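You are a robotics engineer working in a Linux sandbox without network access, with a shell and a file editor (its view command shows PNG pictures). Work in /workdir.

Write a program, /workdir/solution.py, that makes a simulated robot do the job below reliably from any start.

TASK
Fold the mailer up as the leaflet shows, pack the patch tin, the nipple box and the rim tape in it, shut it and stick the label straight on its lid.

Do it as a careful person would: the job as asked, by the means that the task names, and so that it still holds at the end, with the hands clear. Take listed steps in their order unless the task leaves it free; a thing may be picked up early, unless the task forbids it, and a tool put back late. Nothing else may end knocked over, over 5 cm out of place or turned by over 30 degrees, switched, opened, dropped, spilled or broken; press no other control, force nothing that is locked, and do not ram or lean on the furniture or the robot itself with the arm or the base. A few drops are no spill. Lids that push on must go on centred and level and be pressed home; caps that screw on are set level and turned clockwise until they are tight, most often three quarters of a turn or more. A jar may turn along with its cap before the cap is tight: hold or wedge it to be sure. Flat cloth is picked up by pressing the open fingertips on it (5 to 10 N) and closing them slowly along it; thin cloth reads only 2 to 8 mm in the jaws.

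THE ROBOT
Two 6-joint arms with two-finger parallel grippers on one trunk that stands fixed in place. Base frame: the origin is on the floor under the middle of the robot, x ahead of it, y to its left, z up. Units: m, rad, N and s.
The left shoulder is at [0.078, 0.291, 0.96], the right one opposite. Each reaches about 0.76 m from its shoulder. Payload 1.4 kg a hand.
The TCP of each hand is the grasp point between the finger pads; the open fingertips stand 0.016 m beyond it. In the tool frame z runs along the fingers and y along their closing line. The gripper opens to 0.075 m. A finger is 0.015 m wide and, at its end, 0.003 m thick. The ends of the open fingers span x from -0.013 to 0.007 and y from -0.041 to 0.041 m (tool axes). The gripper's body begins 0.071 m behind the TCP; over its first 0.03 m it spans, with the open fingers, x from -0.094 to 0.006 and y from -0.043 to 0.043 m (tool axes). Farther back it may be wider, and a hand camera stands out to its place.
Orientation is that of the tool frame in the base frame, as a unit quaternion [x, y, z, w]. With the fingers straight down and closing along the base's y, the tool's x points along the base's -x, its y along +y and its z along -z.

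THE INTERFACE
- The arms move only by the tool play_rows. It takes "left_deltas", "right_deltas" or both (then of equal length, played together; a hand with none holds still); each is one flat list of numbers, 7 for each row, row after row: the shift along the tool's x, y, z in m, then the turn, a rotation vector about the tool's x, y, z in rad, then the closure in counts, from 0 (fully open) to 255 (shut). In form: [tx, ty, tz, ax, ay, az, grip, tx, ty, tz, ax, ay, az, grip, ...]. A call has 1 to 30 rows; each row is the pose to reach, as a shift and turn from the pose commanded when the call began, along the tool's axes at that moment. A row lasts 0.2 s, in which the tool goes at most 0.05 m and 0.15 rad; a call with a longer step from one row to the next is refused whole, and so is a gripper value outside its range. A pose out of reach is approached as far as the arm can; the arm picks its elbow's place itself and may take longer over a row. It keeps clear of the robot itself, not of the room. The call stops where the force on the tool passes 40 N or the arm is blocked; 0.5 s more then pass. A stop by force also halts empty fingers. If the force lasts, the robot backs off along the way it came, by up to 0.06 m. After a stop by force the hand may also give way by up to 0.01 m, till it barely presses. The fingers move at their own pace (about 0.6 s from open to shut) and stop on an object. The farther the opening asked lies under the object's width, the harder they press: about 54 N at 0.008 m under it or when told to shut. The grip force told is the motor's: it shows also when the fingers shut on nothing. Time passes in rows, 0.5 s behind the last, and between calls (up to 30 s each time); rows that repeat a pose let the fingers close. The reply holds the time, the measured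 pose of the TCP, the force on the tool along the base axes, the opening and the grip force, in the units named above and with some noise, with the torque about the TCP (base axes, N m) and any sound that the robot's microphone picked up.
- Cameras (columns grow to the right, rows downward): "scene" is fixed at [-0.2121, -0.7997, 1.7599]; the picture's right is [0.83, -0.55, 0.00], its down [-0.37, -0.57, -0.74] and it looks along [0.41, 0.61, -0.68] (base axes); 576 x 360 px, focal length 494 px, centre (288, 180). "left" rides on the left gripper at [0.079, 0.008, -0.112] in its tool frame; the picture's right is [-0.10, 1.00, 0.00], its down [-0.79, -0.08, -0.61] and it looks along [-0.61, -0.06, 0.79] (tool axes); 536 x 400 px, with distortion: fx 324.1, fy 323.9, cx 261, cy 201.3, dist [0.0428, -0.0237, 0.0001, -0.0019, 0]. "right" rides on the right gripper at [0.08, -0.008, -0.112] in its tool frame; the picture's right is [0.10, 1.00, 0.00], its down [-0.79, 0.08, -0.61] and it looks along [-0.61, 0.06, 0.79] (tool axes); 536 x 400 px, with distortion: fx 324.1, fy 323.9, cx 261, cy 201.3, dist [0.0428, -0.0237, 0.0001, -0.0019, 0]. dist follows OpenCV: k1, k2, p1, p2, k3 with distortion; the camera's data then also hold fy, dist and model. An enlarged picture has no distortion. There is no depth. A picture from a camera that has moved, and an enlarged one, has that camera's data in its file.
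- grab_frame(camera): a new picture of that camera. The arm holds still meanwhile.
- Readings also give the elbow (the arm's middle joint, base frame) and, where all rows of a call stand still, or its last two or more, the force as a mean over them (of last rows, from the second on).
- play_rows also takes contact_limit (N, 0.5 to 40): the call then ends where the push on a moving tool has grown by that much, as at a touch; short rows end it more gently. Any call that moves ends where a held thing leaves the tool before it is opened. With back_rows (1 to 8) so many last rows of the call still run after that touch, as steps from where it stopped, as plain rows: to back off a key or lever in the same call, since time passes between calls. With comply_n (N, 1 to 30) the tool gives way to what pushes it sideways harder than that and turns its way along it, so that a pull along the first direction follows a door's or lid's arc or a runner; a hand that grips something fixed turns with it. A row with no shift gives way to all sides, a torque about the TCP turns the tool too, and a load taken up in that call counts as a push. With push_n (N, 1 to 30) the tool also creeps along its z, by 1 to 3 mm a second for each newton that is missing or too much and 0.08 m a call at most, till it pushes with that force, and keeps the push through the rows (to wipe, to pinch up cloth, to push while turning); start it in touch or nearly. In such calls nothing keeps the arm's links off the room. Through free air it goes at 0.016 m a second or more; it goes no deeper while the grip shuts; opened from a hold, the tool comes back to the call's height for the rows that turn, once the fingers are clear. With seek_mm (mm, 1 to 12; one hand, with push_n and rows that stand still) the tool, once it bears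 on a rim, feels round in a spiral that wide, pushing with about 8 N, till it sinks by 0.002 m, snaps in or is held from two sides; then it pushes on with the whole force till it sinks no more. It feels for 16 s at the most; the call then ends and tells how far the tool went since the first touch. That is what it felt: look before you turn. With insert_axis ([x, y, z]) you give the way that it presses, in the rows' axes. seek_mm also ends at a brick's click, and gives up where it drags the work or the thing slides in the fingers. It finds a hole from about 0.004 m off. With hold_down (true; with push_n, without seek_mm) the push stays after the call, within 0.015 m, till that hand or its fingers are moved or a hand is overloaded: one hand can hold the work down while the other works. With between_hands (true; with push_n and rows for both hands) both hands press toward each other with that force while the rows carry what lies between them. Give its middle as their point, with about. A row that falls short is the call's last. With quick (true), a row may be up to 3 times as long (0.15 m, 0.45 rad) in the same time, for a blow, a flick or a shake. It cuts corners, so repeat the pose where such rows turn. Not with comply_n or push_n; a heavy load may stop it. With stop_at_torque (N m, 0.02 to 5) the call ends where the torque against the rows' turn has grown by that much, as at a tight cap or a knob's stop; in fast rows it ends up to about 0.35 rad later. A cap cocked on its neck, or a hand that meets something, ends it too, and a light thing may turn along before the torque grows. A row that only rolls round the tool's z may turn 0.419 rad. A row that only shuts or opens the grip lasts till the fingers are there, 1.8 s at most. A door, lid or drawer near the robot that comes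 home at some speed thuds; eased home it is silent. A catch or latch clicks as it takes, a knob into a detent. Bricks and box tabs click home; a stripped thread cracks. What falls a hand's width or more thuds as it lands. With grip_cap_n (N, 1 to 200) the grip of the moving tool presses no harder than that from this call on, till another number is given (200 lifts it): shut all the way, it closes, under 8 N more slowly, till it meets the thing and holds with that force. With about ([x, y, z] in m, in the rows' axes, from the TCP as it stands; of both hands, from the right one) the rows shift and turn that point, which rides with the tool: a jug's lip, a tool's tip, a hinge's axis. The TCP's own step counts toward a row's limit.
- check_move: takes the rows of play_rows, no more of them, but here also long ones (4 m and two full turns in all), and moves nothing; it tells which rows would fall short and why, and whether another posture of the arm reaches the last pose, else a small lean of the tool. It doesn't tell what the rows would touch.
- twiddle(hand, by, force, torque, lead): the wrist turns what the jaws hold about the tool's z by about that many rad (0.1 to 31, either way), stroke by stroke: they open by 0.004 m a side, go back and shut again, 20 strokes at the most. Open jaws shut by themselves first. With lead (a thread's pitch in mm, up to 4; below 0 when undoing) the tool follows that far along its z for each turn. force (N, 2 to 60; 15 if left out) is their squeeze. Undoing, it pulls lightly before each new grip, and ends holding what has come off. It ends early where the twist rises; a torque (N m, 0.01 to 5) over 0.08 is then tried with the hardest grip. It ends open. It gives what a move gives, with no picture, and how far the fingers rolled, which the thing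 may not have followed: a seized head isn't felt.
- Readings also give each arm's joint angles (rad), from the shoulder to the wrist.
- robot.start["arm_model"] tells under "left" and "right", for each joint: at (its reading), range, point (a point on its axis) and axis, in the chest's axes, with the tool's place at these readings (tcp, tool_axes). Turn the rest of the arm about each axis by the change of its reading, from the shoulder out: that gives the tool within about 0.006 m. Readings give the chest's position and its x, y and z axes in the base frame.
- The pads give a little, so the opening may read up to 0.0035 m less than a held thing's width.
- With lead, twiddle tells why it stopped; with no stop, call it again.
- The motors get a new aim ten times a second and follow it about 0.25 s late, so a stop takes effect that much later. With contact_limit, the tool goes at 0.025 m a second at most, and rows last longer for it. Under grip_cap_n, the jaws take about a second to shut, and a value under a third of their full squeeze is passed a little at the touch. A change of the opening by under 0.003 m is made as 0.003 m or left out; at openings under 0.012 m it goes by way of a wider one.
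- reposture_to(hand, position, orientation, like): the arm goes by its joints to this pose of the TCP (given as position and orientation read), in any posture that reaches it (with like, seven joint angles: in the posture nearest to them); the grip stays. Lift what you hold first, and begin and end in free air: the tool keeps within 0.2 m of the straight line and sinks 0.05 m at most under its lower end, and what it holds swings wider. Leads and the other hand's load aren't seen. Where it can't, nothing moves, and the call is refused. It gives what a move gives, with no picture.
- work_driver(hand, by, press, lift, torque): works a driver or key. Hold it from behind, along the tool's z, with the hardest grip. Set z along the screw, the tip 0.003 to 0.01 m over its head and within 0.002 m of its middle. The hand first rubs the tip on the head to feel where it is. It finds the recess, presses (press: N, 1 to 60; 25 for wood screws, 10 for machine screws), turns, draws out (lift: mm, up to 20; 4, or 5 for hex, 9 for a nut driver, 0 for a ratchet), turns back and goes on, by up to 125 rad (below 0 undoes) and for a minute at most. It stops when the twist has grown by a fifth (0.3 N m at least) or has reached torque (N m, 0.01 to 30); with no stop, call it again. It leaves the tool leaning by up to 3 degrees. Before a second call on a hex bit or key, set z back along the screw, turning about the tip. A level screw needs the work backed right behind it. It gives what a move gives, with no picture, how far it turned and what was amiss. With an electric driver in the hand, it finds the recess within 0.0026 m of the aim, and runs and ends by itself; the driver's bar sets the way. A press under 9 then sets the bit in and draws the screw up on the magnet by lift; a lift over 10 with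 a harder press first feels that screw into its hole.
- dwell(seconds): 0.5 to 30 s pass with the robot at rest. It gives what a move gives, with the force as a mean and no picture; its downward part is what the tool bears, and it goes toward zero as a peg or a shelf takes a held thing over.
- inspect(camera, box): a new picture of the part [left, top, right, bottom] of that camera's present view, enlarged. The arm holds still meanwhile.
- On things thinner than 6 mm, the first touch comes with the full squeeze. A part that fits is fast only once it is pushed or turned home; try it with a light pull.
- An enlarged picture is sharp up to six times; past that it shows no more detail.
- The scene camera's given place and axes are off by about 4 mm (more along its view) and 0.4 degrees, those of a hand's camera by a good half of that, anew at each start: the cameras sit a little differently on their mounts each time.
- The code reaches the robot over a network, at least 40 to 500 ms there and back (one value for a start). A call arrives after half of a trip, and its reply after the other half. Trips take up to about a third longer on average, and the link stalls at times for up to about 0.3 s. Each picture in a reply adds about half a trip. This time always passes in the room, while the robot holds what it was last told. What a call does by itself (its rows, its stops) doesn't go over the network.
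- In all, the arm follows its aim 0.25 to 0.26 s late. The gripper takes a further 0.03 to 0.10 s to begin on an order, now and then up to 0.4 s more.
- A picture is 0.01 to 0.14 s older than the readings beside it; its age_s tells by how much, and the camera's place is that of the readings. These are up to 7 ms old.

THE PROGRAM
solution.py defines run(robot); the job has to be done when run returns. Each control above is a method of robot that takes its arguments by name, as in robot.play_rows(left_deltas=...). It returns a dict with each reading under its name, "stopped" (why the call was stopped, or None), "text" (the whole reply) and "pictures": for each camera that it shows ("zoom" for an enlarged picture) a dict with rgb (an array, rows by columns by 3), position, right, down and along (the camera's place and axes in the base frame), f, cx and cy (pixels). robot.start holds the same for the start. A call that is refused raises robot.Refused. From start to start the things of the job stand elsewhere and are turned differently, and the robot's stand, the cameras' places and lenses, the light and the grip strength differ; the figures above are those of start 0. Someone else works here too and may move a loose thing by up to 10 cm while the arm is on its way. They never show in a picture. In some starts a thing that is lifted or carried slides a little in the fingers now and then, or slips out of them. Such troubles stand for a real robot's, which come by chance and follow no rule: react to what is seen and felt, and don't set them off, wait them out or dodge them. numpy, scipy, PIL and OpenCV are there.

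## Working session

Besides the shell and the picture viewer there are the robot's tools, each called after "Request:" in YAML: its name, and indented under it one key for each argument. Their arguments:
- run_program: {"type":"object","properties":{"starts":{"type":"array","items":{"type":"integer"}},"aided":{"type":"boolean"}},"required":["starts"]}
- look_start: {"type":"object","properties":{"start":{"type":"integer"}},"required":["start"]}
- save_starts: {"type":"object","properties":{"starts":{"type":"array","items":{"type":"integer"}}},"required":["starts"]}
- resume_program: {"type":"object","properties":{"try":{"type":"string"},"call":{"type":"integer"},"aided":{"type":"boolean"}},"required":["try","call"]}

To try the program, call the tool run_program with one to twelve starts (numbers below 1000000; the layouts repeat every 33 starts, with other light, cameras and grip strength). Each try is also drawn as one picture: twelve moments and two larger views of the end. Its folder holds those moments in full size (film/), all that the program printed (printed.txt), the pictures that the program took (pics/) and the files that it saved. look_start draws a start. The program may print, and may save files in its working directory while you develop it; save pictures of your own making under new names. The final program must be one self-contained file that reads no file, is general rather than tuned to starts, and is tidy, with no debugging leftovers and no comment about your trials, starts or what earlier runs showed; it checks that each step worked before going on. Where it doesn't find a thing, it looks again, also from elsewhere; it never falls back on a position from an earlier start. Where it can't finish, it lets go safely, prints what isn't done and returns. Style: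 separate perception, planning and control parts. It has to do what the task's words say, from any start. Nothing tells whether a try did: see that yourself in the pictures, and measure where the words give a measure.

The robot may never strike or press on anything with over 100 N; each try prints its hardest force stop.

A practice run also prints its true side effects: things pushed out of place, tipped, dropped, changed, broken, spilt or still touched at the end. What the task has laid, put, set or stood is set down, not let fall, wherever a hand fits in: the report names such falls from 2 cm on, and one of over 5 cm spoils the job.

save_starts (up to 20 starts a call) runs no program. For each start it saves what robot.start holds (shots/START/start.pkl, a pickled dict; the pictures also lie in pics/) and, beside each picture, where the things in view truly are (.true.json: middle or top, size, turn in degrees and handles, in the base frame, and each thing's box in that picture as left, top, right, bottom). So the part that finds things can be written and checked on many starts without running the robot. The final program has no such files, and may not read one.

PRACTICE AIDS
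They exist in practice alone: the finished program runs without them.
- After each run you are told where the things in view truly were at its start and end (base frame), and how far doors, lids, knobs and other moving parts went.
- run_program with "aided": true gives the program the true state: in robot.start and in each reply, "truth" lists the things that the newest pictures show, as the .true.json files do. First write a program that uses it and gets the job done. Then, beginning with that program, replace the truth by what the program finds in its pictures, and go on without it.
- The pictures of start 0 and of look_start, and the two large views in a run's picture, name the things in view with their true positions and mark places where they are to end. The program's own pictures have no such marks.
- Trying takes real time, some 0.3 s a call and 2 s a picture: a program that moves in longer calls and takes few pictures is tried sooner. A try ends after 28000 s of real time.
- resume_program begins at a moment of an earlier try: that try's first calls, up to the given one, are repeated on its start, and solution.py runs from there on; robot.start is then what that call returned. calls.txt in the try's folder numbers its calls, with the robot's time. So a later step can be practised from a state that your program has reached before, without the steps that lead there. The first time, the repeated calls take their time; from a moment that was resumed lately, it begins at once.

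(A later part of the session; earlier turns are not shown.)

```bash
cd /workdir && sed -n 1,330p p/i_strokes.py
```

```text
class Strokes:
    """Candidates for one piece of work by one hand: the same stations, each with its stage of the work,
    the opening and the mailer's shape there, but with other hand poses."""

    def __init__(self, touched, cost=0.0):
        self.touched, self.cost = touched, cost
        self.stations = []

    def add(self, stage, T, opening, shape):
        self.stations.append((stage, T, opening, shape))

    def clearances(self, space, arm, other, floor):
        """Each candidate's least clearance; one that falls under the floor is not followed further."""
        least = np.where(self.cost + np.zeros(len(self.stations[0][1])) < 1, 1.0, -1.0)
        for _, T, opening, shape in self.stations[::4] + self.stations[2::4] + self.stations[1::2]:
            alive = least > floor
            least[~alive] -= 0.001
            if alive.any():
                touched, card = shape.parted(self.touched)
                points = np.vstack([space.fixed(), card[card[:, 2] > space.table + 0.005]])
                least[alive] = np.minimum(least[alive], space.margin(arm, T[alive], opening, points, touched, other))
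        return least


class Stroke:
    """The candidate that was picked."""

    def __init__(self, arm, strokes, index, room, worth):
        self.arm, self.room, self.worth, self.panel, self.hold = arm, room, worth, strokes.touched[0], None
        self.stages, poses, self.openings, self.shapes = zip(*strokes.stations)
        self.poses = np.array([T[index] for T in poses])

    def __getitem__(self, stage):
        return self.poses[[name == stage for name in self.stages]]

    def shapes_in(self, stage):
        return [shape for name, shape in zip(self.stages, self.shapes) if name == stage]

    def opening(self, stage):
        return self.openings[self.stages.index(stage)]

    def swept(self, *stages):
        """Points that the arm passes, in these stages or in all."""
        stations = zip(self.stages, self.arm.solve(self.poses), self.openings)
        return thinned(np.vstack([arm_points(self.arm, q, opening) for name, q, opening in stations if name in (stages or [name])]), 0.02)


def search(space, arm, make, bounds, other=None):
    """The stroke with the most room for its cost that `make` gives for values within the bounds.
    `other` are the points that the other arm takes up, if it is at work."""
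    low, high = np.array(bounds, float).T
    x, floor = RANDOM.uniform(low, high, (700, len(low))), -0.004
    for spread in (0.12, 0.06, 0.03, 0.0):
        strokes = make(*x.T)
        room = strokes.clearances(space, arm, other, floor)
        worth = np.minimum(room, 0.016) - strokes.cost + np.minimum(room - 0.006, 0) * 3
        order = np.argsort(-worth)
        stroke, floor = Stroke(arm, strokes, order[0], room[order[0]], worth[order[0]]), max(floor, min(room[order[:6]].min() - 0.002, 0.006))
        stroke.x, stroke.strokes, stroke.index = x[order[0]], strokes, order[0]  # dev
        if room.max() < -0.045:
            break
        x = x[np.tile(order[:6], 20)]
        x[6:] = np.clip(x[6:] + spread * (high - low) * RANDOM.normal(size=x[6:].shape), low, high)
    return stroke


def course(mailer, *changes, step=12):
    """The shapes on the mailer's way through the changes of its angles."""
    shapes = [mailer]
    for change in changes:
        start = shapes[-1]
        count = int(np.ceil(max(abs(value - start[name]) for name, value in change.items()) / step))
        shapes += [start.bent({name: start[name] + (value - start[name]) * k / count for name, value in change.items()})
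                   for k in range(1, count + 1)]
    return shapes


def thinned(points, cell):
    return points[np.unique(np.round(points / cell).astype(int), axis=0, return_index=True)[1]]


def clasp(x, z, slant, flip):
    """The tool in a panel's frame, with the tips at (x, z) on both faces; it comes in over the free end,
    slanted toward the panel's z by so many degrees. The sign of `flip` tells which way round it is."""
    back = vec(cosd(slant), 0, sind(slant))
    R = axes(-back, np.where(flip < 0, -1, 1)[..., None] * np.cross(back, EY))
    return pose(vec(x, 0, z) - R @ TIP, R)


def prod(x, y, tilt, aside, z, slant, flip):
    """The tool in a crease's frame, closing across the crease. A point at the fingers' ends, `aside` of their middle,
    is at (x, y, z), and the tool stands like a panel that is folded by `tilt`."""
    return shift(x, y, 0) @ turn(EZ, tilt) @ shift(5.5 * MM * np.abs(sind(slant)), -aside, 0) @ clasp(0, z, slant, flip)


def tilted(mailer, right, back, roll):
    """Tool orientations that lean by so many degrees to the mailer's right and back."""
    return mailer.T[:3, :3] @ leaning(np.hypot(right, back), np.degrees(np.arctan2(back, right)), roll)


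def free_edge(name):
    return 69 * MM if kind(name) == "inner" else PANELS[name].length


def pinches(mailer, name, lift, z, slant, flip):
    """One fingertip stands by the crease of a lying panel, the other at its free edge, and the hand rolls over the first."""
    length = free_edge(name) * cosd(mailer[name])
    span = min(OPEN, length + 3 * MM)
    level, C = 90 - np.degrees(CARD / span), mailer.crease(name)
    strokes = Strokes([name], np.abs(slant) * 0.0004 + np.abs(z) * 0.02 + (name == "front") * (np.abs(z) < 0.026))
    stations = [("in", 0.006, 0.02 + free_edge(name) * sind(mailer[name] + 12), 0)]
    stations += [("roll", 0, 0, roll) for roll in np.linspace(0, lift, 5)] + [("out", 0.006, 0.04, lift)]
    for stage, x, y, roll in stations:
        T = C @ prod(length - span + x, CARD / 2 + y, level + roll, span / 2, z, slant, flip)
        strokes.add(stage, T, span, mailer.bent({name: mailer[name] + roll}))
    return strokes


def turnings(mailer, name, ahead, there, back, along, slant, flip, depth=0.022):
    """The jaws go over a panel's cut edge (so far along it), shut, lead the card through the shapes `there` and `back`,
    and leave. They come in turned `ahead` of the panel, so that its edge lies on one finger and its face under the other."""
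    index = np.flatnonzero((RIM_PANEL == list(PANELS).index(name)) & (RIM_CREASE < 0))
    index = index[(along * (len(index) - 1)).astype(int)]
    rim, outward, way = RIM_POINT[index][:, [0, 2]], RIM_OUTWARD[index][:, [0, 2]], vec(cosd(slant), sind(slant))
    tips = rim - depth * way
    pad = [tips + up * way + across * way[:, ::-1] * [1, -1] for up in (-0.004, 0.6 * depth) for across in (-0.008, 0.008)]
    good = (dot(way, outward) > 0.45) & inside(PANELS[name].shape, np.array(pad)).all(0) & (tips[:, 0] > 0.018)
    strokes, grip, edge = Strokes([name], 1.0 * ~good), clasp(*tips.T, slant, flip), rim[:, 0]
    opening = 0.018 + depth * np.tan(np.radians(abs(ahead))) if ahead else 0.03
    T = mailer.frame(name) @ shift(edge) @ turn(EZ, ahead) @ shift(-edge, (edge - tips[:, 0]) * np.tan(np.radians(ahead)) / 2) @ grip
    strokes.add("in", T @ shift(z=-depth - 0.015), opening, mailer)
    strokes.add("over", T, opening, mailer)
    for stage, shape in [("there", shape) for shape in there] + [("back", shape) for shape in back]:
        T = shape.frame(name) @ grip
        strokes.add(stage, T, CARD, shape)
    strokes.add("open", T, 0.036, shape)
    strokes.add("out", T @ shift(z=-depth - 0.015), 0.036, shape)
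    return strokes


def against(F, outline, T, opening=0.0):
    """The poses T, shifted square to a panel till a finger just touches its outer face;
    also the fingers' points in the panel's frame, with a height of -1 where they are beside it."""
    up, side, share = grid(np.arange(0, 0.06, 0.004), SIDES, (0, 0.5, 1))
    across = side * (opening / 2 + 0.003 + np.maximum(0.17 * up, 0.33 * up - 0.0045))
    local = apply(inv(F) @ T, vec(0.0065 - share * (0.011 + up), across, TIP[2] - up))
    local[..., 1] = np.where(inside(outline, local[..., [0, 2]]), local[..., 1], -1)
    depth = np.maximum(local[..., 1].max(-1), -0.003) + CARD / 2
    return pose(-depth[:, None] * F[..., :3, 1]) @ T, local - (depth[:, None, None] - CARD / 2) * EY


def sweeps(shapes, name, reaches, z, *leans, foot=None):
    """The shut fingers go behind a panel, push on its outer face through the shapes and let it spring back.
    The leans are the tool's (to the right, to the back, roll) at first, and their change on the way. Where it leans over
    the panel, the fingers bear on the free edge. Where the panel stands on a wall that could give way, they slide down
    to that wall's `foot`, which draws the wall shut."""
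    first, change, length = np.array(leans[:3]), np.array(leans[3:]), PANELS[name].length
    strokes = Strokes([name], norm(change.T) * 0.00003 + (name == "front") * ((np.abs(z) < 0.026) + np.abs(first[0]) * 0.00005))
    stations = [("there", *pair) for pair in zip(np.linspace(0, 1, len(shapes)), shapes)]
    stations += [("back", *station[1:]) for station in stations[-2::-1] if station[2][name] > sprung(shapes[-1][name]) - 22]
    for stage, share, shape in stations:
        F, R, reach = shape.frame(name), tilted(shape, *(first + share * change)), np.interp(share, (0, 0.6, 1), reaches)
        back = -R[..., 2] @ F[:3, :3]
        ahead = np.degrees(np.arctan2(back[:, 1], back[:, 0])).clip(0) * (foot is None)
        strokes.cost = strokes.cost + 0.00003 * ahead + (ahead > 70)
        if foot is not None:
            height = np.interp(shape[name], (0, 65, 125), (0.012, 0.02, 0.004)) if stage == "there" else 0.005
            z = foot - np.sign(foot) * (height + np.abs(R[:, 2, :2]) @ [0.0055, 0.003])
        F = F @ shift(length) @ turn(EZ, ahead) @ shift(-length)
        T, fingers = against(F, PANELS[name].shape, pose(place(F, vec(reach, 0, z)) - R @ TIP, R))
        if foot is not None and stage == "there":
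            above = np.abs(fingers[..., 2] - z[:, None])
            lever = np.where(fingers[..., 1] > -0.002 - 0.1 * above, above / fingers[..., 0].clip(0.005), 0).max(1)
            strokes.cost = strokes.cost + 0.02 * (lever * max(-cosd(shape[name]), 0.4) - 0.25).clip(0)
        if not share:
            under = pose(-0.009 * F[:, :3, 1]) @ T
            strokes.cost = strokes.cost + 2 * (TABLE + 0.005 - apply(under, np.vstack(hand_parts(0.0)[:2]))[..., 2].min(-1)).clip(0)
            strokes.add("in", pose((length - reach + 0.012) * F[:, :3, 0]) @ under, 0.0, shape)
            strokes.add("under", under, 0.0, shape)
        strokes.add(stage, T, 0.0, shape)
    return strokes


def rolled(side, outer, over):
    """The angles of a side wall whose top and inner wall are bent over by so much together."""
    return {("outer", side): outer, ("top", side): over / 2, ("inner", side): over / 2}


def tipped(mailer, side, angle=7):
    """The mailer raised at one side, about the other side's lower edge."""
    edge = shift(-side * PANELS["base"].length)
    changes = {("outer", -side): max(angle, mailer["outer", -side]), ("outer", side): -3}
    return mailer.bent(changes, mailer.T @ edge @ turn(EY, -side * angle) @ inv(edge))


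def outer_face(mailer, C, name, reach):
    """Where a panel's outer face is, so far from its crease, in the cross-section that a crease's frame C has."""
    return place(inv(C) @ mailer.frame(name), [reach, -CARD / 2, 0])[:2]


def rolls(mailer, side, whole, low, z, slant, flip):
    """The shut fingers go under the side panel and raise it by its inner wall. On the way they open, so that the outer finger
    takes the outer wall over. In a whole roll the inner one then bends the inner wall down, and both close the two walls on
    each other. A side panel that lies on the table is first raised by tipping the mailer."""
    name, C = ("inner", side), mailer.crease(("outer", side))
    cost = np.abs(slant) * 0.0001 + np.abs(z) * 0.05 + (low - 40) * 0.0004
    strokes = Strokes([name] + [(part, side) for part in ("top", "outer", "front ear", "back ear")], cost)
    raised, bent = mailer["outer", side], min(mailer["top", side] + mailer[name], 115)

    def add(stage, corner, tilt, opening, shape, thickness=0.0):
        strokes.add(stage, C @ prod(*corner, tilt, opening / 2 + thickness, z, slant, flip), opening, shape)

    def face(shape, reach):
        return outer_face(shape, C, name, reach)

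    def span(shape, corner, tilt):
        """The opening at which the outer finger meets the outer wall, if the wall is between the jaws."""
        wall = np.array([outer_face(shape, C, ("outer", side), reach) for reach in np.arange(0.074, 0, -0.002)]) - corner
        within = wall @ vec(cosd(tilt), sind(tilt)) > 0
        return (wall @ vec(sind(tilt), -cosd(tilt)))[within].max() if within.sum() > 4 else OPEN

    if raised < 25:
        start = tipped(mailer, side) if face(mailer, free_edge(name))[1] < 0.025 else mailer
        edge = face(start, free_edge(name))
        add("in", (edge[0] + 0.012, 0.008), 52, 0.0, start, 0.003)
        add("under", (edge[0] - 0.3 * edge[1] - 0.012, 0.008), 52, 0.0, start, 0.003)
    for outer, over in ((14, 8), (22, 20), (33, 32), (48, 40), (64, 46), (80, 56), (88, 76)):
        over = max(over, bent)
        shape, share = mailer.bent(rolled(side, outer, over)), np.interp(outer, (22, 48), (0, 1))
        tilt, way = 52 + share * (low - 52), max(outer + over, 62)
        corner = face(shape, free_edge(name)) - 0.036 * vec(cosd(way), sind(way))
        opening = min(0.07 * share, span(shape, corner, tilt))
        if outer > min(raised, 80) - 13:
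            if not strokes.stations:
                opening = min(0.07 * share, opening + 0.015)
                add("in", corner + 0.045 * vec(cosd(tilt), sind(tilt)), tilt, opening, mailer)
            add("lift" if outer < 20 else "over", corner, tilt, opening, shape, 0.003 * (way < 135))
    if not whole:
        for _, T, opening, shape in strokes.stations[-2:-6:-1]:
            strokes.add("out", T, opening, shape)
        strokes.add("out", T @ shift(z=-0.04), opening, mailer.bent(rolled(side, 50, 40)))
        return strokes
    for over, reach, tilt in ((95, 0.035, 54), (115, 0.037, 64), (135, 0.042, 72), (147, 0.051, 82), (154, 0.06, 89), (178, 0.046, 90)):
        shape = mailer.bent(rolled(side, 90, max(over, bent)))
        corner = face(shape, reach)
        add("bend" if over < 170 else "high", corner, tilt, (CARD / 2 - corner[0]) / sind(tilt), shape)
    add("home", face(shape, 0.056), 90, 0.01, shape)
    add("clear", (-0.02, 0.088), 90, 0.03, shape)
    for stage, height in (("top", 0.088), ("top", 0.074), ("out", 0.12)):
        add(stage, (-0.007, height), 90, 0.0, shape)
    return strokes


def crimps(mailer, name, z, slant, flip, angle=160):
    """The open jaws come from the side, behind a wing. One finger pushes it forward and over, till the other stands
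    behind the lid; then they close the wing on the lid as far as the angle."""
    C, strokes = mailer.crease(name), Strokes([name, "lid", "flap"], np.abs(z) * 0.1)
    for fold in [mailer[name] - 12] + [fold for fold in (60, 82, 104, 124, 143, angle) if fold > mailer[name]]:
        x, y = outer_face(mailer.bent({name: fold}), C, name, 0.043)
        opening = y + CARD / 2 + np.interp(fold, (40, 104, 130), (0.025, 0.007, 0))
        T = C @ prod(x, y, 0, opening / 2 + 0.003 * (fold < 90), z, slant, flip)
        if not strokes.stations:
            strokes.add("in", T @ shift(z=-0.04), opening, mailer)
        strokes.add("over", T, opening, mailer.bent({name: max(fold, mailer[name])}))
    strokes.add("out", T @ shift(z=-0.085), 0.058, mailer.bent({name: sprung(angle) - 3}))
    return strokes


def tucks(mailer, z, slant, flip):
    """One fingertip leads the creased flap down and the lid with it, till the other comes to bear on the lid. Together they
    take the flap in behind the front wall. Then the first lets go and the second pushes the lid shut."""
    C, strokes = mailer.crease("lid"), Strokes(["lid", "flap"], np.abs(z) * 0.2 + np.abs(slant) * 0.0002)
    for lid, flap, tilt in ((0, 0, 0), (12, 68, 0), (20, 84, 0), (27, 100, -3), (33, 117, -5), (49, 117, 11), (65, 117, 27)):
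        shape = mailer.bent({"lid": max(lid, mailer["lid"]), "flap": max(flap, mailer["flap"])})
        corner, normal = outer_face(shape, C, "flap", 0.04), vec(-sind(shape["lid"]), cosd(shape["lid"]))
        tilt += max(0, shape["lid"] - max(lid, 30))
        opening = min(0.06, (normal @ corner + CARD / 2) / cosd(shape["lid"] - tilt) + 0.0004 * (117 - flap))
        T = C @ prod(*corner, tilt, opening / 2, z, slant, flip)
        if not lid:
            strokes.add("in", shift(z=0.03) @ T, opening, mailer)
        strokes.add("over" if flap < 100 else "pinch", T, opening, shape)
    reach = (corner + opening * vec(sind(tilt), -cosd(tilt))) @ vec(cosd(lid), sind(lid))
    for lid, flap, tilt, opening in ((67, 104, 14, 0.054), (70, 102, 5, 0.068), (80, 96, 0, 0.068), (90, 90, 0, 0.068)):
        shape = mailer.bent({"lid": lid, "flap": flap})
        T = C @ prod(*outer_face(shape, C, "lid", reach), tilt, -opening / 2, z, slant, flip)
        strokes.add("shut", T, opening, shape)
    strokes.add("out", shift(z=0.04) @ T, opening, shape)
    return strokes


def carries(mailer, spare, goal, spins, spin, along, slant, lean, tilt):
    """The jaws take a spare across its sides, turned by one of the `spins` from its x, and set it down at the goal, where they
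    close along x and the hand leans toward -y. They may lean aside as they take it, and tilt it on an edge as they set it down."""
    spin = spin if spare.round else np.array(spins)[(spin / 360 * len(spins)).astype(int) % len(spins)]
    width = np.where(spin % 180 == 0, *spare.size[:2])
    R = axes(vec(0, sind(slant), -cosd(slant)), -EY)
    height = 0.004 + 0.0055 * sind(slant) + width / 2 * np.abs(sind(lean))
    grip, wide = shift(z=height) @ pose(vec(0, along, 0) - R @ TIP, R), min(OPEN, spare.size[1 if spins == (90, 270) else 0] + 0.018)
    pick = spare.T @ turn(EZ, spin) @ shift(z=height) @ turn(EY, lean) @ shift(z=-height) @ grip
    edge = shift(np.sign(tilt) * width / 2)
    down = goal @ edge @ turn(EY, tilt) @ inv(edge) @ grip
    nudge, rise = pose(spare.nudge * goal[:3, 1]), shift(z=0.095)
    strokes = Strokes([None], 0.0003 * np.abs(lean) + 0.00015 * np.abs(tilt) + 0.2 * np.abs(along) + 0.0003 * (slant - 35).clip(0))
    for stage, T, opening in (("in", shift(z=0.045) @ pick, wide), ("pick", pick, wide), ("lift", rise @ pick, width.max()),
                              ("above", pose(-0.04 * goal[:3, 1]) @ rise @ down, width.max()), ("down", rise @ nudge @ down, width.max()),
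                              ("down", shift(z=0.05) @ nudge @ down, width.max()), ("down", shift(z=0.004) @ nudge @ down, width.max()),
                              ("set", down, width.max() + 0.005), ("out", rise @ down, width.max() + 0.005)):
        strokes.add(stage, T, opening, mailer)
    return strokes


def labellings(mailer, label, side, way, across, deep, tilt, roll, laid_tilt, laid_roll, flip):
    """The jaws take a corner of the label that stands out over the feeder's lip, coming from its front turned by `way` to
    its side, and peel it off across its width. They lay it on the lid, far edge first, and keep the corner raised."""
    back = vec(side * sind(way), -cosd(way), 0)
    R = axes(-back, np.where(flip < 0, -1, 1)[..., None] * np.cross(back, EZ))
    grip, goal = pose(vec(side * (THIRD[0] - across), deep - THIRD[1], 0) - R @ TIP, R), label_place(mailer)
    depth = np.minimum(across / sind(way).clip(0.01), deep / cosd(way).clip(0.01))
    strokes = Strokes([None], 0.6 * (0.014 - depth).clip(0) + 0.00005 * (tilt + roll + laid_roll) + 0.00015 * laid_tilt)
    T = label @ bent_corner(side, roll, tilt) @ grip
    under = place(inv(label) @ T, TIP)[:, 2] - 0.02 * cosd(tilt) * cosd(roll)
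    strokes.cost = strokes.cost + (under + 0.004).clip(0)
    strokes.add("in", pose(0.03 * back @ label[:3, :3].T) @ T, 0.04, mailer)
    for opening in (0.04, 0.02, 0.0):
        strokes.add("take", T, opening, mailer)
    for share, rise in ((0.5, 0.001), (1, 0.003), (1, 0.04), (1, 0.08)):
        strokes.add("peel", shift(z=rise) @ label @ bent_corner(side, roll + share * (32 - roll).clip(0), tilt) @ grip, 0.0, mailer)
    for rows, rise in ((2, 0.05), (2, 0.012), (2, 0), (1, 0), (0, 0)):
```

```bash
cd /workdir && sed -n 330,630p p/i_strokes.py
```

```text
    for rows, rise in ((2, 0.05), (2, 0.012), (2, 0), (1, 0), (0, 0)):
        corner = bent_corner(side, laid_roll, laid_tilt)
        far = rows * vec(-side * THIRD[0], THIRD[1], 0)
        T = shift(z=rise) @ goal @ pose(far - place(pose(R=corner[:, :3, :3]), far)) @ corner @ grip
        strokes.add("above" if rise else "lay", T, 0.0, mailer)
    strokes.add("open", T, 0.008, mailer)
    strokes.add("out", T @ shift(z=-0.035), 0.008, mailer)
    return strokes


def taps(mailer, label, spots, opening, way, slant, flip):
    """Both fingertips come down on the label on the lid, either side of each of these spots on it."""
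    strokes = Strokes(["lid", "flap", "front", "back"] + [(part, side) for part in ("wing", "top", "inner", "outer") for side in SIDES], np.abs(slant) * 0.0002)
    for x, y in spots:
        T = label @ shift(x, y) @ turn(EZ, way) @ turn(EX, 90) @ prod(0, 0, 90, 0, 0, slant, flip)
        strokes.add("in", shift(z=0.02) @ T, opening, mailer)
        strokes.add("down", T, opening, mailer)
    return strokes


def grips(mailer, wall, shapes, z, slant, flip):
    """The jaws take the front wall or a finished side wall from above and keep it through the shapes."""
    single = wall == "front"
    touched = [wall] if single else [(part, wall[1]) for part in ("outer", "top", "inner", "front ear", "back ear")]
    strokes = Strokes(touched, np.abs(slant) * 0.0001 + ((np.abs(z) < 0.028) if single else (np.abs(z) > 0.04)))
    grip = shift(y=0 if single else PANELS["top", 1].length / 2) @ clasp(0.048, z, slant, flip)
    strokes.add("in", mailer.frame(wall) @ shift(0.04) @ grip, 0.036, mailer)
    strokes.add("over", mailer.frame(wall) @ grip, 0.036, mailer)
    for shape in shapes:
        strokes.add("there", shape.frame(wall) @ grip, 0.01, shape)
    strokes.add("out", shape.frame(wall) @ shift(0.04) @ grip, 0.036, shape)
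    return strokes


def presses(shapes, x, y, way, slant, flip, opening=0.07):
    """Both open fingertips come down on card that lies flat, either side of (x, y), and stay on it through the shapes."""
    lying = [name for name in PANELS if all(abs(shape[crease]) < 3 for shape in shapes for crease in lineage(name))]
    spot = shift(x, y, CARD / 2) @ turn(EZ, way)
    soles = apply(spot, grid((-0.045, -0.033, 0.033, 0.045), (-0.012, 0.012), [0]).T)
    borne = np.any([inside(PANELS[name].shape, apply(inv(PANELS[name].flat), soles)[..., [0, 2]]) for name in lying], 0).all(1)
    local = spot @ turn(EX, 90) @ prod(0, 0, 90, 0, 0, slant, flip)
    strokes = Strokes(["base"], ~borne + 0.03 * np.hypot(x, y) + np.abs(slant) * 0.0002)
    strokes.add("in", shift(z=0.04) @ shapes[0].T @ local, opening, shapes[0])
    for shape in shapes:
        strokes.add("down", shape.T @ local, opening, shape)
    return strokes


def holds(shapes, line, x, y, *rest):
    """Presses that keep the mailer in place; the nearer to the line of a push (a point and a way), the better."""
    strokes = presses(shapes, x, y, *rest)
    if line:
        strokes.cost = strokes.cost + 0.1 * np.abs(np.cross(vec(x, y, 0) - line[0], line[1])[:, 2])
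    return strokes


class Slide:
    """Plans how the mailer slides over the table between the things. A place is (x, y, heading)."""

    def __init__(self, mailer, space):
        self.things = cKDTree(space.fixed())
        self.shape = thinned(mailer.bent({}, np.eye(4)).points(), 0.02)
        self.start, self.height = np.r_[mailer.T[:2, 3], heading(mailer.T)], mailer.T[2, 3]
        self.nearest = space.front + (0.045 if mailer["front"] > 60 else 0.06)

    def poses(self, places):
        return shift(places[..., 0], places[..., 1], self.height) @ turn(EZ, places[..., 2])

    def lack(self, places, points, wanted=0.02):
        """How much clearance points in the mailer's frame lack at each place."""
        return (wanted - self.things.query(apply(self.poses(places), points), distance_upper_bound=wanted)[0].min(-1, initial=1)).clip(0)

    def places(self, wish, hands):
        """Free places that differ well, the nearest to the wish first; `hands` are the points that the hands pass at the wished one."""
        places = wish + grid(np.arange(-3, 8) * 0.015, np.arange(-10, 11) * 0.02, np.arange(-7, 8) * 4).T
        places, hands = places[places[:, 0] > self.nearest], apply(inv(self.poses(wish)), hands[hands[:, 2] < self.height + 0.13])
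        cost = (((places - wish) / [0.02, 0.04, 8]) ** 2).sum(1) + (self.lack(places, self.shape) / 0.006) ** 4
        places, chosen = places[np.argsort(cost + (self.lack(places, hands) / 0.004) ** 2)], []
        while len(places) and len(chosen) < 40:
            chosen.append(places[0])
            places = places[norm((places - places[0]) / [0.018, 0.035, 7]) > 1 + len(chosen) / 40]
        return chosen

    def way(self, goal):
        """Poses from the start to the goal."""
        vias = (self.start + goal) / 2 + grid(np.arange(-3, 4) * 0.02, np.arange(-4, 5) * 0.02, np.arange(-2, 3) * 12).T
        ways = np.concatenate([np.linspace(self.start, vias, 6, False, axis=1), np.linspace(vias, goal, 7, axis=1)], 1)
        length = norm(np.diff(ways, axis=1) * [1, 1, 0.004]).sum(1)
        return self.poses(ways[np.argmin(length + 1000 * (self.lack(ways, self.shape) ** 2).mean(1) + (vias[:, 0] < self.nearest))])


def first(results):
    return next((result for result in results if result), None)


FLIP = (-1, 1)
BACK_EARS, FRONT_EARS = ([(name, -side) for side in SIDES] for name in ("back ear", "front ear"))


class Planner:
    """Finds a stroke for each piece of work on a given mailer; None where there is none."""

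    def __init__(self, space, arms):
        self.space, self.arms, self.need = space, arms, 0.004

    def own(self, name):
        """The arm on a side panel's side, or both for a panel in the middle."""
        return self.arms if isinstance(name, str) else [arm for arm in self.arms if arm.sign == -name[1]]

    def alone(self, makers, bounds, arms=None, other=None):
        found = [search(self.space, arm, make, bounds, other) for make in makers for arm in arms or self.arms]
        return max((stroke for stroke in found if stroke.room > self.need), key=lambda stroke: stroke.worth, default=None)

    def with_hold(self, makers, bounds, arms, pushes=False):
        """A stroke, and in its `hold` a press by the other hand that keeps the mailer in place meanwhile."""
        found = []
        for stroke in filter(None, (self.alone(makers, bounds, [arm]) for arm in arms)):
            tips = place(inv(stroke.shapes[0].T) @ stroke.poses, TIP)
            line = (tips[2], unit((tips[2] - tips[1]) * [1, 1, 0])) if pushes else None
            stroke.hold = self.alone([partial(holds, stroke.shapes[::3], line)], [(-0.19, 0.19), (-0.06, 0.12), (0, 180), (-45, 45), FLIP],
                                     [arm for arm in self.arms if arm is not stroke.arm], stroke.swept())
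            found += [stroke] if stroke.hold else []
        return max(found, key=lambda stroke: stroke.worth + stroke.hold.worth, default=None)

    def shove(self, mailer, way):
        return self.alone([partial(presses, [mailer.bent({}, T) for T in way])], [(-0.04, 0.04), (-0.015, 0.015), (0, 180), (-45, 45), FLIP])

    def pinch(self, mailer, name):
        half = 0.065 if name == "front" else 0.008 if kind(name) == "inner" else 0.012
        return first(self.alone([partial(pinches, mailer, name, lift)], [(-half, half), (-most, most), FLIP], self.own(name))
                     for most, lift in ((10, 55), (10, 45), (20, 45)))

    def front_sweep(self, mailer):
        return self.with_hold([partial(sweeps, course(mailer, {"front": 134}, {"front": 158}), "front", (0.06, 0.052, 0.054))],
                              [(-0.06, 0.06), (-25, 25), (-35, 0), (-180, 180), (0, 0), (-10, 25), (0, 0)], self.arms, True)

    def leads(self, mailer, name, ways):
        """Each way is an angle ahead and the changes there and back."""
        makers = []
        for ahead, there, back in ways:
            shapes = course(mailer.bent({name: mailer[name] + ahead}), *there)
            makers.append(partial(turnings, mailer, name, ahead, shapes, course(shapes[-1], *back)))
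        return self.alone(makers, [(0, 1), (-100, 100), FLIP], self.own(name))

    def carry(self, mailer, way):
        """Slides the mailer along by its front wall."""
        shapes = [mailer.bent({"front": 90}, T) for T in way]
        return self.alone([partial(turnings, mailer, "front", 0, shapes, shapes[-1:])], [(0, 1), (-45, 45), FLIP])

    def back_lift(self, mailer, ear):
        """Leads the back wall up by its ear."""
        return first(self.leads(mailer, ear, [(20, [{"back": top, ear: last}], [{"back": 0.5 * top - 3}]) for last in (35, 55)])
                     for top in (100, 90, 80, 70) if 0.5 * top > mailer["back"] + 7)

    def back_fold(self, mailer, ear, tops=(148, 122, 108)):
        """Leads the back wall on, as far past upright as may be; its ear is bent straight so that it passes over the side panel."""
        def ways(top):
            there = [{"back": 95, ear: 5}, {"back": top, ear: 50 - 0.47 * top}]
            return [(ahead, there, [{"back": sprung(top) - 3, ear: 0}]) for ahead in (-min(20, mailer[ear]), 0)]

        return first(self.leads(mailer, ear, ways(top)) for top in tops if sprung(top) > mailer["back"] + 15)

    def back_raise(self, mailer, ear):
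        return (mailer["back"] > 28 and self.back_fold(mailer, ear)) or self.back_lift(mailer, ear)

    def front_start(self, mailer):
        """The pinch of the front wall, if the sweep can follow it."""
        return self.front_sweep(mailer.bent({"front": 25})) and self.pinch(mailer, "front")

    def back_start(self, mailer):
        """The pinch of a back ear by which the back wall can then be raised and folded."""
        return first(self.back_fold(mailer.bent({"back": 42, ear: 29}), ear, [148]) and self.back_lift(mailer.bent({ear: 21}), ear)
                     and self.pinch(mailer, ear) for ear in BACK_EARS)

    def ear_sweep(self, mailer, ear):
        low = min(PANELS[ear].low, PANELS[ear].high, key=lambda z: place(mailer.frame(ear), z * EZ)[2])
        shapes, side = course(mailer, {ear: 65}, {ear: 145, PANELS[ear].parent: 89}), ear[1]
        return self.with_hold([partial(sweeps, shapes, ear, (0.04, 0.036, 0.042), foot=low + np.sign(low) * 0.0035)],
                              [(0, 0), sorted((0, 50 * side)), (-45, 30), (-180, 180), sorted((-45 * side, 20 * side)), (-50, 30), (-90, 90)],
                              self.own(ear))

    def side_stroke(self, mailer, side, whole, wall, shapes):
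        makers = [partial(rolls, shapes[0], side, whole, low) for low in (44, 52)]
        return self.paired(partial(self.alone, makers, [(-0.03, 0.03), (-40, 40), FLIP], self.own(("outer", side))),
                           partial(self.wall_hold, mailer, wall, -side, shapes))

    def side_lift(self, mailer, side):
        """Under an upright wall's ear a lying side panel would stick, so the other hand holds the front wall leaning out."""
        start = mailer.bent({"front": 82})
        return self.side_stroke(mailer, side, False, "front", [start, tipped(start, side), mailer.bent({"front": 91, **rolled(side, 90, 76)})])

    def side_roll(self, mailer, side):
        """A side wall's top only comes down over the ears if front and back wall are upright, so the other hand
        holds the finished side wall or else the wall that leans out more."""
        wall = ("outer", -side) if mailer["inner", -side] > 80 else "front" if mailer["front"] < mailer["back"] else "back"
        start = mailer.bent({wall: 91})
        return self.side_stroke(mailer, side, True, wall, [start, start, start.bent(rolled(side, 90, 180))])

    def wall_hold(self, mailer, wall, side, shapes, other=None):
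        """A hold on a wall by the hand at this side; it takes the back wall by its ear."""
        ear = "back ear", side
        make, bounds = ((partial(turnings, mailer, ear, 0, shapes, shapes[-1:]), [(0, 1), (-130, 130), FLIP]) if wall == "back" else
                        (partial(grips, mailer, wall, shapes), [(-0.07, 0.07), (-45, 45), FLIP]))
        return self.alone([make], bounds, self.own(ear), other)

    @staticmethod
    def paired(work, hold):
        """A stroke and its hold, each found with the other in mind."""
        found = []
        for holding in (hold(), None):
            stroke = work(holding and holding.swept("there"))
            if stroke:
                stroke.hold = hold(stroke.swept())
                found += [stroke] if stroke.hold else []
        return max(found, key=lambda stroke: stroke.worth + stroke.hold.worth, default=None)

    def braced(self, mailer, work, arm):
        """The stroke that `work` finds for an arm, while the other hand holds the finished box by a wall."""
        helper, = (other for other in self.arms if other is not arm)
        walls = [partial(grips, mailer, wall, [mailer.bent({wall: 90})]) for wall in ("front", ("outer", -helper.sign))]
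        return self.paired(partial(work, [arm]), partial(self.alone, walls, [(-0.07, 0.07), (-50, 50), FLIP], [helper]))

    def wing_fold(self, mailer, wing):
        shapes = course(mailer, {wing: 96})
        make = partial(turnings, mailer, wing, 0, shapes, course(shapes[-1], {wing: 52}))
        return self.braced(mailer, partial(self.alone, [make], [(0, 1), (-100, 100), FLIP]), *self.own(wing))

    def crimp(self, mailer, wing):
        work = partial(self.alone, [partial(crimps, mailer, wing)], [(-0.015, 0.015), (-60, 60), FLIP])
        return self.braced(mailer, work, *self.own(wing))

    def flap_fold(self, mailer):
        """The lid is leaned back meanwhile, so that the wrist can follow."""
        shapes = course(mailer, {"flap": 106, "lid": -20})
        make = partial(turnings, mailer, "flap", 0, shapes, course(shapes[-1], {"flap": 58, "lid": 0}))
        return first(self.braced(mailer, partial(self.alone, [make], [(0, 1), (-75, 75), FLIP]), arm) for arm in self.arms)

    def tuck(self, mailer):
        return self.alone([partial(tucks, mailer)], [(-0.03, 0.03), (-35, 35), FLIP])

    def last_tuck(self, mailer, label):
        """The tuck, if the label can be put on after it."""
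        stroke = self.tuck(mailer)
        return stroke and self.labelling(mailer.bent(SHUT), label) and stroke

    def without(self, *names):
        """A planner that does not mind these things."""
        space = Space(self.space.table)
        space.things = {name: points for name, points in self.space.things.items() if name not in names}
        planner = Planner(space, self.arms)
        planner.need = self.need
        return planner

    def move_spare(self, mailer, spare, goal, spins):
        bounds = [(0, 360), (0, 0) if spare.round else (-0.008, 0.008), (0, 55), (-12, 12), (-13, 13)]
        arms = [arm for arm in self.arms if arm.sign * spare.T[1, 3] > -0.15]
        return self.without(spare.name).alone([partial(carries, mailer, spare, goal, spins)], bounds, arms)

    def pack(self, mailer, spare):
        """The lid gives way easily, so the hand may graze it."""
        return self.move_spare(mailer.bent({"lid": mailer["lid"] - 7}), spare, mailer.T @ spare.slot, (spare.spin, spare.spin + 180))

    def turn_spare(self, mailer, spare, later):
        """Sets a spare down on a free spot from which it can be packed once the mailer is at the later place."""
        foot = min((arm.linkage.foot for arm in self.arms), key=lambda foot: norm(foot - spare.T[:3, 3]))
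        things = cKDTree(np.vstack([self.without(spare.name).space.fixed(), mailer.points(), later.points()])[:, :2])
        spots = grid(np.arange(0.27, 0.5, 0.015), np.arange(-0.48, 0.49, 0.015), [spare.T[2, 3]]).T
        spots = thinned(spots[things.query(spots[:, :2])[0] > 0.05], 0.06)
        for spot in spots[np.argsort(np.abs(norm((spots - foot)[:, :2]) - 0.34) + 0.3 * norm(spots - spare.T[:3, 3]))[:6]]:
            for angle in (0, 35, -35, 70, -70):
                moved_spare = copy.copy(spare)
                moved_spare.T = pose(spot, axes(EZ, spot - foot)) @ turn(EZ, angle + 90 - spare.spin)
                stroke = self.pack(later, moved_spare) and first(
                    self.move_spare(mailer, spare, moved_spare.T @ turn(EZ, spin), (spin % 180, spin % 180 + 180)) for spin in (90, 270, 0, 180))
                if stroke:
                    return stroke
        raise NoRoom(f"the hands cannot get at the {spare.name}")

    def labelling(self, mailer, label):
        """Taking and laying the label; its hold is the other hand's press on the laid label's far side."""
        bounds = [(0, 90), (0.011, 0.02), (0.006, 0.016), (0, 50), (0, 40), (0, 55), (0, 40), FLIP]
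        for side in (-1, 1):
            stroke = self.alone([partial(labellings, mailer, label, side)], bounds)
            if stroke:
                make = partial(taps, mailer, label_place(mailer), [(-side * THIRD[0], 0)], 0.012)
                helper = [arm for arm in self.arms if arm is not stroke.arm]
                stroke.side, stroke.hold = side, self.alone([make], [(50, 130), (-50, 50), FLIP], helper, stroke.swept("open", "out"))
                if stroke.hold:
                    return stroke
        return None

    def rubbing(self, mailer, label):
        """Taps all over the laid label, from its middle row outward."""
        spots = grid(np.array([0, 1, -1]) * THIRD[1], np.array(SIDES) * THIRD[0] / 2).T[:, ::-1]
        return self.alone([partial(taps, mailer, label, spots, 0.03)], [(0, 0), (-50, 50), FLIP])
```

```bash
cd /workdir && cat p/k_fold.py
```

```text
class Hands(Bench):
    """The ways to move and bend the card, the spares and the label."""

    def planned(self, plan, wish):
        """What the plan gives for the mailer where it lies, or else after it was moved to a better place."""
        for _ in range(4):
            stroke = plan(self.planner, self.mailer)
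            if stroke:
                return stroke
            self.relocate(plan, np.array([*wish, -90]))
        raise NoRoom("the hands find no room for the work")

    def relocate(self, plan, wish):
        """Slides the mailer to a place near the wished one where the plan has room to spare."""
        mailer, planner, slide = self.mailer, self.planner, Slide(self.mailer, self.space)
        if "lid" in self.firm:
            raise NoRoom("the hands find no room at the shut mailer")
        how, work = (planner.carry, partial(self.lead, linger=0)) if mailer["front"] > 60 else (planner.shove, self.shove)
        model = plan(Planner(Space(TABLE), planner.arms), mailer.bent({}, slide.poses(wish)))
        places = slide.places(wish, np.vstack([np.zeros((0, 3))] + [stroke.swept() for stroke in (model, model and model.hold) if stroke]))
        for need, count in ((0.009, 8), (0.006, 20), (0.004, 40)):
            for goal in places[:count]:
                planner.need = need
                stroke = plan(planner, mailer.bent({}, slide.poses(goal))) and how(mailer, slide.way(goal))
                planner.need = 0.004
                if stroke:
                    return work(stroke)
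                self.rig.wait(0.5)
        raise NoRoom("there is no place on the table where the hands reach the work")

    def reach(self, stroke):
        """Takes the hand to where the stroke begins; an idle hand that is in its way goes to rest first."""
        arm, T = stroke.arm, stroke.poses
        for high in (False, True):
            if self.holder is None and self.space.arm_margin(arm, arm.solve(T), T, OPEN, self.others(arm)).min() < 0.035:
                self.rest(self.rig.other(arm), high)
        self.go(arm, T[0], stroke.openings[0])
        if self.holder is None:
            self.confirm()

    def let_go(self):
        """Frees the hands after a mishap. What a hand carries is first taken back and set down."""
        rig, holder, self.holder = self.rig, self.holder, None
        for arm in sorted(rig.arms, key=lambda arm: arm is holder):
            with contextlib.suppress(Trouble):
                if arm.load is not None and arm.width > 0.02:
                    rig.retreat(arm, np.inf)
                    rig.move(arm, shift(z=TABLE - apply(arm.at, arm.load)[:, 2].min()) @ arm.at, contact_limit=10)
                arm.load = None
                if arm.opening < arm.width - MM:
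                    rig.grip(arm, arm.width + 0.012)
                if self.space.margin(arm, arm.at, arm.opening, self.obstacles(), spare=0.05) < 0.015:
                    rig.retreat(arm)

    def shove(self, stroke):
        """Presses on the flat card and drags it along."""
        rig, arm, down = self.rig, stroke.arm, stroke["down"]
        drag = 6 * unit(np.gradient(place(down, TIP), axis=0) * [1, 1, 0]) * np.linspace(0.5, 1, len(down))[:, None]
        self.reach(stroke)
        rig.move(arm, down[0], arm.pushing(down[0], -8 * EZ), speed=0.04)
        rig.move(arm, arm.pushing(down, drag - 8 * EZ), speed=0.06, spin=0.3)
        self.mailer = stroke.shapes[-1]
        rig.move(arm, arm.at, shift(z=0.05) @ down[-1])
        self.look()

    @contextlib.contextmanager
    def held(self, hold):
        """One hand presses the mailer on the table while the other works."""
        rig, arm, T = self.rig, hold.arm, hold["down"][0]
        self.reach(hold)
        rig.move(arm, T, arm.pushing(T, -12 * EZ), speed=0.04)
        self.holder = arm
        yield
        self.holder = None
        rig.move(arm, T, hold["in"])

    @contextlib.contextmanager
    def gripped(self, hold):
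        """One hand holds the mailer by a wall while the other works."""
        rig, arm = self.rig, hold.arm
        self.reach(hold)
        rig.trim(arm, hold["in"][0], 0.002)
        rig.move(arm, hold["over"], speed=0.04)
        rig.trim(arm, hold["over"][0])
        rig.grip(arm, 0, grip_cap_n=30)
        rig.move(arm, hold["there"][0], speed=0.03, spin=0.3)
        self.holder = arm
        yield
        self.holder = None
        rig.move(arm, hold["there"][-1])
        rig.grip(arm, hold.opening("out"))
        rig.move(arm, hold["out"])

    def pinch(self, stroke, margin):
        """Raises a lying panel: the jaws come down with this margin to its edge, squeeze it, and the hand rolls over."""
        rig, arm, span = self.rig, stroke.arm, stroke.opening("in")
        roll = pose(margin * self.mailer.crease(stroke.panel)[:3, 0]) @ stroke["roll"]
        above, pivot = shift(z=0.004) @ roll[0], min(EY / 2, -EY / 2, key=lambda side: place(roll[-1], side)[2])
        self.reach(stroke)
        rig.move(arm, above, speed=0.05)
        rig.move(arm, rig.trim(arm, above) @ shift(z=-0.001) @ roll[0], speed=0.02)
        rig.move(arm, arm.pushing(roll[0], -11 * EZ, TIP + span * pivot / 2), speed=0.03)
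        rig.grip(arm, 0, grip_cap_n=8)
        state(self, arm, "pinched %.0f" % (margin * 1e3))  # dev
        width = max(arm.width, span - 0.012)
        roll = roll @ pose((span - width) * pivot)
        rig.move(arm, arm.pushing(roll[1:], -10 * EZ, TIP + width * pivot), spin=0.4)
        rig.wait(2)
        rig.move(arm, roll[-1])
        rig.grip(arm, span)
        rig.move(arm, shift(z=0.04) @ arm.aim)
        self.mailer = self.mailer.bent({stroke.panel: sprung(stroke.shapes[-1][stroke.panel])})
        self.look(stroke.panel)

    def sweep(self, stroke, force, linger):
        """Pushes a panel over with the shut fingers while the other hand holds the mailer.
        Where the fold may be stopped by the card itself, the last part goes step by step."""
        rig, arm, there, shapes = self.rig, stroke.arm, stroke["there"], stroke.shapes_in("there")
        push = np.array([shape.frame(stroke.panel)[:3, 1] for shape in shapes])
        aims = arm.pushing(there, push * force * np.linspace(0.2, 1, len(there))[:, None])
        free = [shape["front"] < 136 for shape in shapes]
        with self.held(stroke.hold):
            self.reach(stroke)
            rig.trim(arm, stroke["in"][0], 0.002)
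            rig.move(arm, stroke["under"], there[0], aims[free], speed=0.035, spin=0.4)
            if not all(free):
                rig.bear(arm, aims[sum(free):], 24)
            rig.wait(linger)
            rig.move(arm, stroke["back"][len(free) - sum(free):], stroke["back"][-1] @ shift(z=-0.03))
        self.mailer = self.mailer.bent({stroke.panel: sprung(145)})
        self.look(stroke.panel)

    def lead(self, stroke, linger, squeeze=30):
        """Takes a panel by its faces, leads it along the stroke and lets it go."""
        rig, arm, there = self.rig, stroke.arm, stroke["there"]
        with self.gripped(stroke.hold) if stroke.hold else contextlib.nullcontext():
            self.reach(stroke)
            rig.trim(arm, stroke["in"][0], 0.002)
            rig.move(arm, stroke["over"], speed=0.04)
            rig.move(arm, there[0], opening=0, grip_cap_n=squeeze, speed=0.03)
            rig.move(arm, there, speed=0.06, spin=0.4)
            rig.trim(arm, there[-1], 0.003)
            if linger:
                rig.wait(linger)
                rig.move(arm, stroke["back"], speed=0.1)
            rig.grip(arm, stroke.opening("open"))
            rig.move(arm, stroke["out"])
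        self.mailer = stroke.shapes[-1]
        self.look(*lineage(stroke.panel))

    def follow(self, stroke, *stages, exact=False):
        """Goes through stages in which the jaws' opening changes from station to station."""
        rig, arm, allowance = self.rig, stroke.arm, np.eye(4)
        for name, T, opening in zip(stroke.stages, stroke.poses, stroke.openings):
            if name in stages:
                rows = rig.rows(arm, allowance @ T, 0.06)
                rig.play(arm, rows, np.linspace(arm.opening, opening, len(rows) + 1)[1:], grip_cap_n=25)
                if exact:
                    allowance = rig.trim(arm, T, 0.002)
                if VERBOSE: state(self, arm, name); shot(self, name, (0, 0, 90), 0.26)  # dev

    def roll(self, stroke):
        """Raises a side wall and rolls its top and inner wall over the ears."""
        rig, arm, hold, side = self.rig, stroke.arm, stroke.hold, stroke.panel[1]
        (start, raised, upright), whole = hold["there"], "home" in stroke.stages
        sprung_back = self.mailer.bent(rolled(side, 50, 106 if whole else 40))
        with self.gripped(hold):
            if stroke.shapes[0].T[2, 3] > self.mailer.T[2, 3] + MM:
                rig.move(hold.arm, raised, speed=0.03, spin=0.2)
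            self.reach(stroke)
            rig.trim(arm, stroke["in"][0], 0.002)
            if "under" in stroke.stages:
                rig.move(arm, stroke["under"], stroke["lift"], speed=0.04)
            rig.move(hold.arm, hold.arm.pushing(start, -5 * EZ), speed=0.03, spin=0.2)
            self.follow(stroke, "over")
            rig.move(hold.arm, hold.arm.pushing(upright, -5 * EZ), speed=0.03, spin=0.2)
            self.follow(stroke, "bend")
            shot(self, "before")  # dev
            if whole:
                self.mailer = hold.shapes[-1]
                self.seat_tabs(stroke)
            else:
                self.follow(stroke, "out")
        shot(self, "let go")  # dev
        if not rig.clicks:
            self.mailer = sprung_back
        self.look(*lineage(stroke.panel), "front", "back")

    def seat_tabs(self, stroke):
        """Closes the double wall and strokes it down, so that its tabs find the slots, and presses on its top till they click."""
        rig, arm, (high,), (home,) = self.rig, stroke.arm, stroke["high"], stroke["home"]
        felt = rig.trim(arm, stroke["bend"][-1], 0.002)
        for tries_left in (2, 1, 0):
            rows = rig.rows(arm, felt @ high, 0.015)
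            rig.play(arm, rows, np.linspace(arm.opening, 0.021, len(rows) + 1)[1:], grip_cap_n=200)
            rig.play(arm, [arm.aim_q] * 6, np.linspace(0.0175, 0.001, 6))
            rep(self, stroke, "closed")  # dev
            felt = pose((place(arm.at, TIP) - place(high, TIP)) * [1, 1, 0])
            rig.move(arm, felt @ arm.pushing(home, -3 * EZ), speed=0.015)
            rep(self, stroke, "slid")  # dev
            for opening in (0.0042, 0.0074, 0.0106, stroke.opening("clear")):
                rig.play(arm, [arm.aim_q] * 3, opening)
                rep(self, stroke, "eased")  # dev
            rig.move(arm, felt @ high, felt @ stroke["clear"])
            above, top = felt @ stroke["top"]
            rig.move(arm, above, opening=0, grip_cap_n=30)
            allowance = rig.trim(arm, above)
            rep(self, stroke, "above")  # dev
            rig.move(arm, allowance @ top, allowance @ arm.pushing(top, -9 * EZ), speed=0.02)
            rep(self, stroke, "pressed")  # dev
            rig.move(arm, allowance @ top, above)
            if rig.clicks or not tries_left:
                break
            rig.move(arm, felt @ stroke["clear"], opening=stroke.opening("clear"))
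            rig.move(arm, felt @ high, contact_limit=8)
            if gap(arm.aim, felt @ high)[0] > 0.008:
                break
        rig.move(arm, stroke["out"])

    def crimp(self, stroke):
        """Folds a wing far over, onto the lid, so that it springs back to square."""
        rig, arm = self.rig, stroke.arm
        with self.gripped(stroke.hold):
            self.reach(stroke)
            rig.trim(arm, stroke["in"][0], 0.002)
            self.follow(stroke, "over")
            rig.wait(3)
            rig.grip(arm, stroke.opening("out"))
            rig.move(arm, stroke["out"], speed=0.06)
        self.mailer = stroke.shapes[-1]
        self.look(stroke.panel)

    def tuck(self, stroke):
        """Brings the lid down with its flap behind the front wall."""
        rig, arm = self.rig, stroke.arm
        self.reach(stroke)
        rig.trim(arm, stroke["in"][0], 0.002)
        self.follow(stroke, "over", "pinch", "shut", exact=True)
        rig.move(arm, arm.pushing(stroke["shut"][-1], -6 * EZ), speed=0.02)
        rig.wait(3)
        rig.move(arm, stroke["shut"][-1], stroke["out"])
        self.mailer = stroke.shapes[-1]
        self.look("lid", "flap")

    def still_there(self, name, top, arm):
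        """Makes sure that a spare or the label lies where it was seen, now that the hand has come."""
        pattern, spot = PATTERNS[name], top[:3, 3]
        found = [pattern.find([view], pattern.area(spot, 0.01), top) for view in (self.eyes.hand(arm), self.eyes.scene(spot[None], 0.12))]
        print("still", name, [((T[:2, 3] - spot[:2]) * 1000, round(float(score), 2)) for T, score in found])  # dev
        if not any(score > 0.6 * SURE and norm(T[:3, 3] - spot) < 0.016 for T, score in found):
            raise Trouble(f"the {name} has been moved")

    def transfer(self, stroke, spare):
        """Takes a spare up and sets it down; gives its new pose."""
        rig, arm, pick, down = self.rig, stroke.arm, stroke["pick"][0], stroke["set"][0]
        self.reach(stroke)
        rig.trim(arm, stroke["in"][0], 0.002)
        shot(self, "in", arm=arm)  # dev
        self.still_there(spare.name, spare.top, arm)
        rig.move(arm, shift(z=0.02) @ pick)
        allowance = rig.trim(arm, shift(z=0.02) @ pick)
        rig.move(arm, allowance @ shift(z=0.002) @ pick, speed=0.015, contact_limit=12)
        if gap(arm.at, pick)[0] > 0.007:
            raise Trouble(f"the fingers do not get round the {spare.name}")
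        rig.trim(arm, pick)
        rig.grip(arm, 0, grip_cap_n=14)
        state(self, arm, "picked")  # dev
        rig.move(arm, stroke["lift"])
        self.check_grip(arm, spare)
        arm.load = apply(inv(pick), spare.points())
        self.space.things.pop(spare.name)
        self.go(arm, stroke["above"][0])
        rig.move(arm, stroke["down"][0])
        allowance = rig.trim(arm, stroke["down"][0])
        self.check_grip(arm, spare)
        rig.move(arm, allowance @ stroke["down"][1:], speed=0.05)
        allowance = rig.trim(arm, shift(z=0.004) @ down)
        rig.move(arm, allowance @ shift(z=-0.001) @ down, speed=0.02)
        state(self, arm, "set"); shot(self, "set")  # dev
        rig.grip(arm, arm.width + 0.009)
        arm.load = None
        rig.move(arm, allowance @ stroke["out"], speed=0.06)
        return down @ inv(pick) @ spare.T

    @staticmethod
    def check_grip(arm, spare):
        if arm.width < spare.size[1] - 0.012:
            raise Trouble(f"the {spare.name} is not in the jaws")

    def peel(self, stroke):
        """Takes the label by a corner and peels it off the feeder; gives the allowance for the arm's sag."""
        rig, arm = self.rig, stroke.arm
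        self.reach(stroke)
        rig.trim(arm, stroke["in"][0])
        self.still_there("label", self.label, arm)
        rig.move(arm, stroke["take"][0], speed=0.03)
        allowance = rig.trim(arm, stroke["take"][0])
        rig.grip(arm, 0, grip_cap_n=30)
        rig.wait(1)
        rig.move(arm, allowance @ stroke["peel"], speed=0.02, spin=0.2)
        lshot(self, "peeled", place(arm.at, TIP), w=0.13); lshot(self, "peeled", None, arm)  # dev

    def lay(self, stroke):
        """Lays the held label on the lid, again and again till the other hand sees it in its place; gives its pose."""
        rig, arm, goal = self.rig, stroke.arm, label_place(self.mailer)
        self.holder, arm.load = arm, apply(inv(stroke["lay"][-1]) @ goal, vec(*rim_points(SQUARE * LABEL, 0.02)[0].T, 0))
        self.go(arm, stroke["above"][0])
        arm.load, amends = None, np.eye(4)
        for tries_left in (3, 2, 1, 0):
            for T in amends @ np.concatenate([stroke["above"], stroke["lay"]]):
                rig.move(arm, T, speed=0.025, spin=0.2)
                rig.trim(arm, T)
            seen, score = self.sight_label(stroke.side, rig.other(arm))
            lshot(self, "laid", goal[:3, 3], w=0.11); print("laid", untwist(inv(goal) @ seen) * [1e3, 1e3, 1e3, 0, 0, 57.3], "%.2f" % score)  # dev
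            if score < 0.6 * SURE:
                raise Trouble("the label is not in the hand")
            miss = untwist(inv(goal) @ seen)
            if not tries_left or (np.abs(miss[[0, 1, 5]]) < [0.006, 0.003, 0.03]).all():
                return seen
            rig.move(arm, amends @ stroke["lay"][::-1], amends @ stroke["above"][::-1], speed=0.025, spin=0.2)
            amends = goal @ inv(seen) @ amends

    @contextlib.contextmanager
    def pressed(self, arm, above, down):
        """The fingertips press on the label meanwhile."""
        self.rig.move(arm, above)
        allowance = self.rig.trim(arm, above, 0.002)
        self.rig.move(arm, allowance @ down, allowance @ arm.pushing(down, -6 * EZ), speed=0.035)
        yield
        self.rig.move(arm, allowance @ down, allowance @ above)

    def release(self, stroke):
        """The other hand presses the laid label's far side on, and the hand that holds it slides off."""
        rig, arm, hold = self.rig, stroke.arm, stroke.hold
        self.reach(hold)
        with self.pressed(hold.arm, hold["in"][0], hold["down"][0]):
            rig.grip(arm, stroke.opening("open"))
            rig.move(arm, arm.aim @ shift(z=-0.045), speed=0.02)
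            lshot(self, "released", label_place(self.mailer)[:3, 3], w=0.11)  # dev
        self.holder = None
        self.rest_both()

    def tap(self, stroke):
        self.reach(stroke)
        for above, down in zip(stroke["in"], stroke["down"]):
            with self.pressed(stroke.arm, above, down):
                self.rig.wait(0.5)
```

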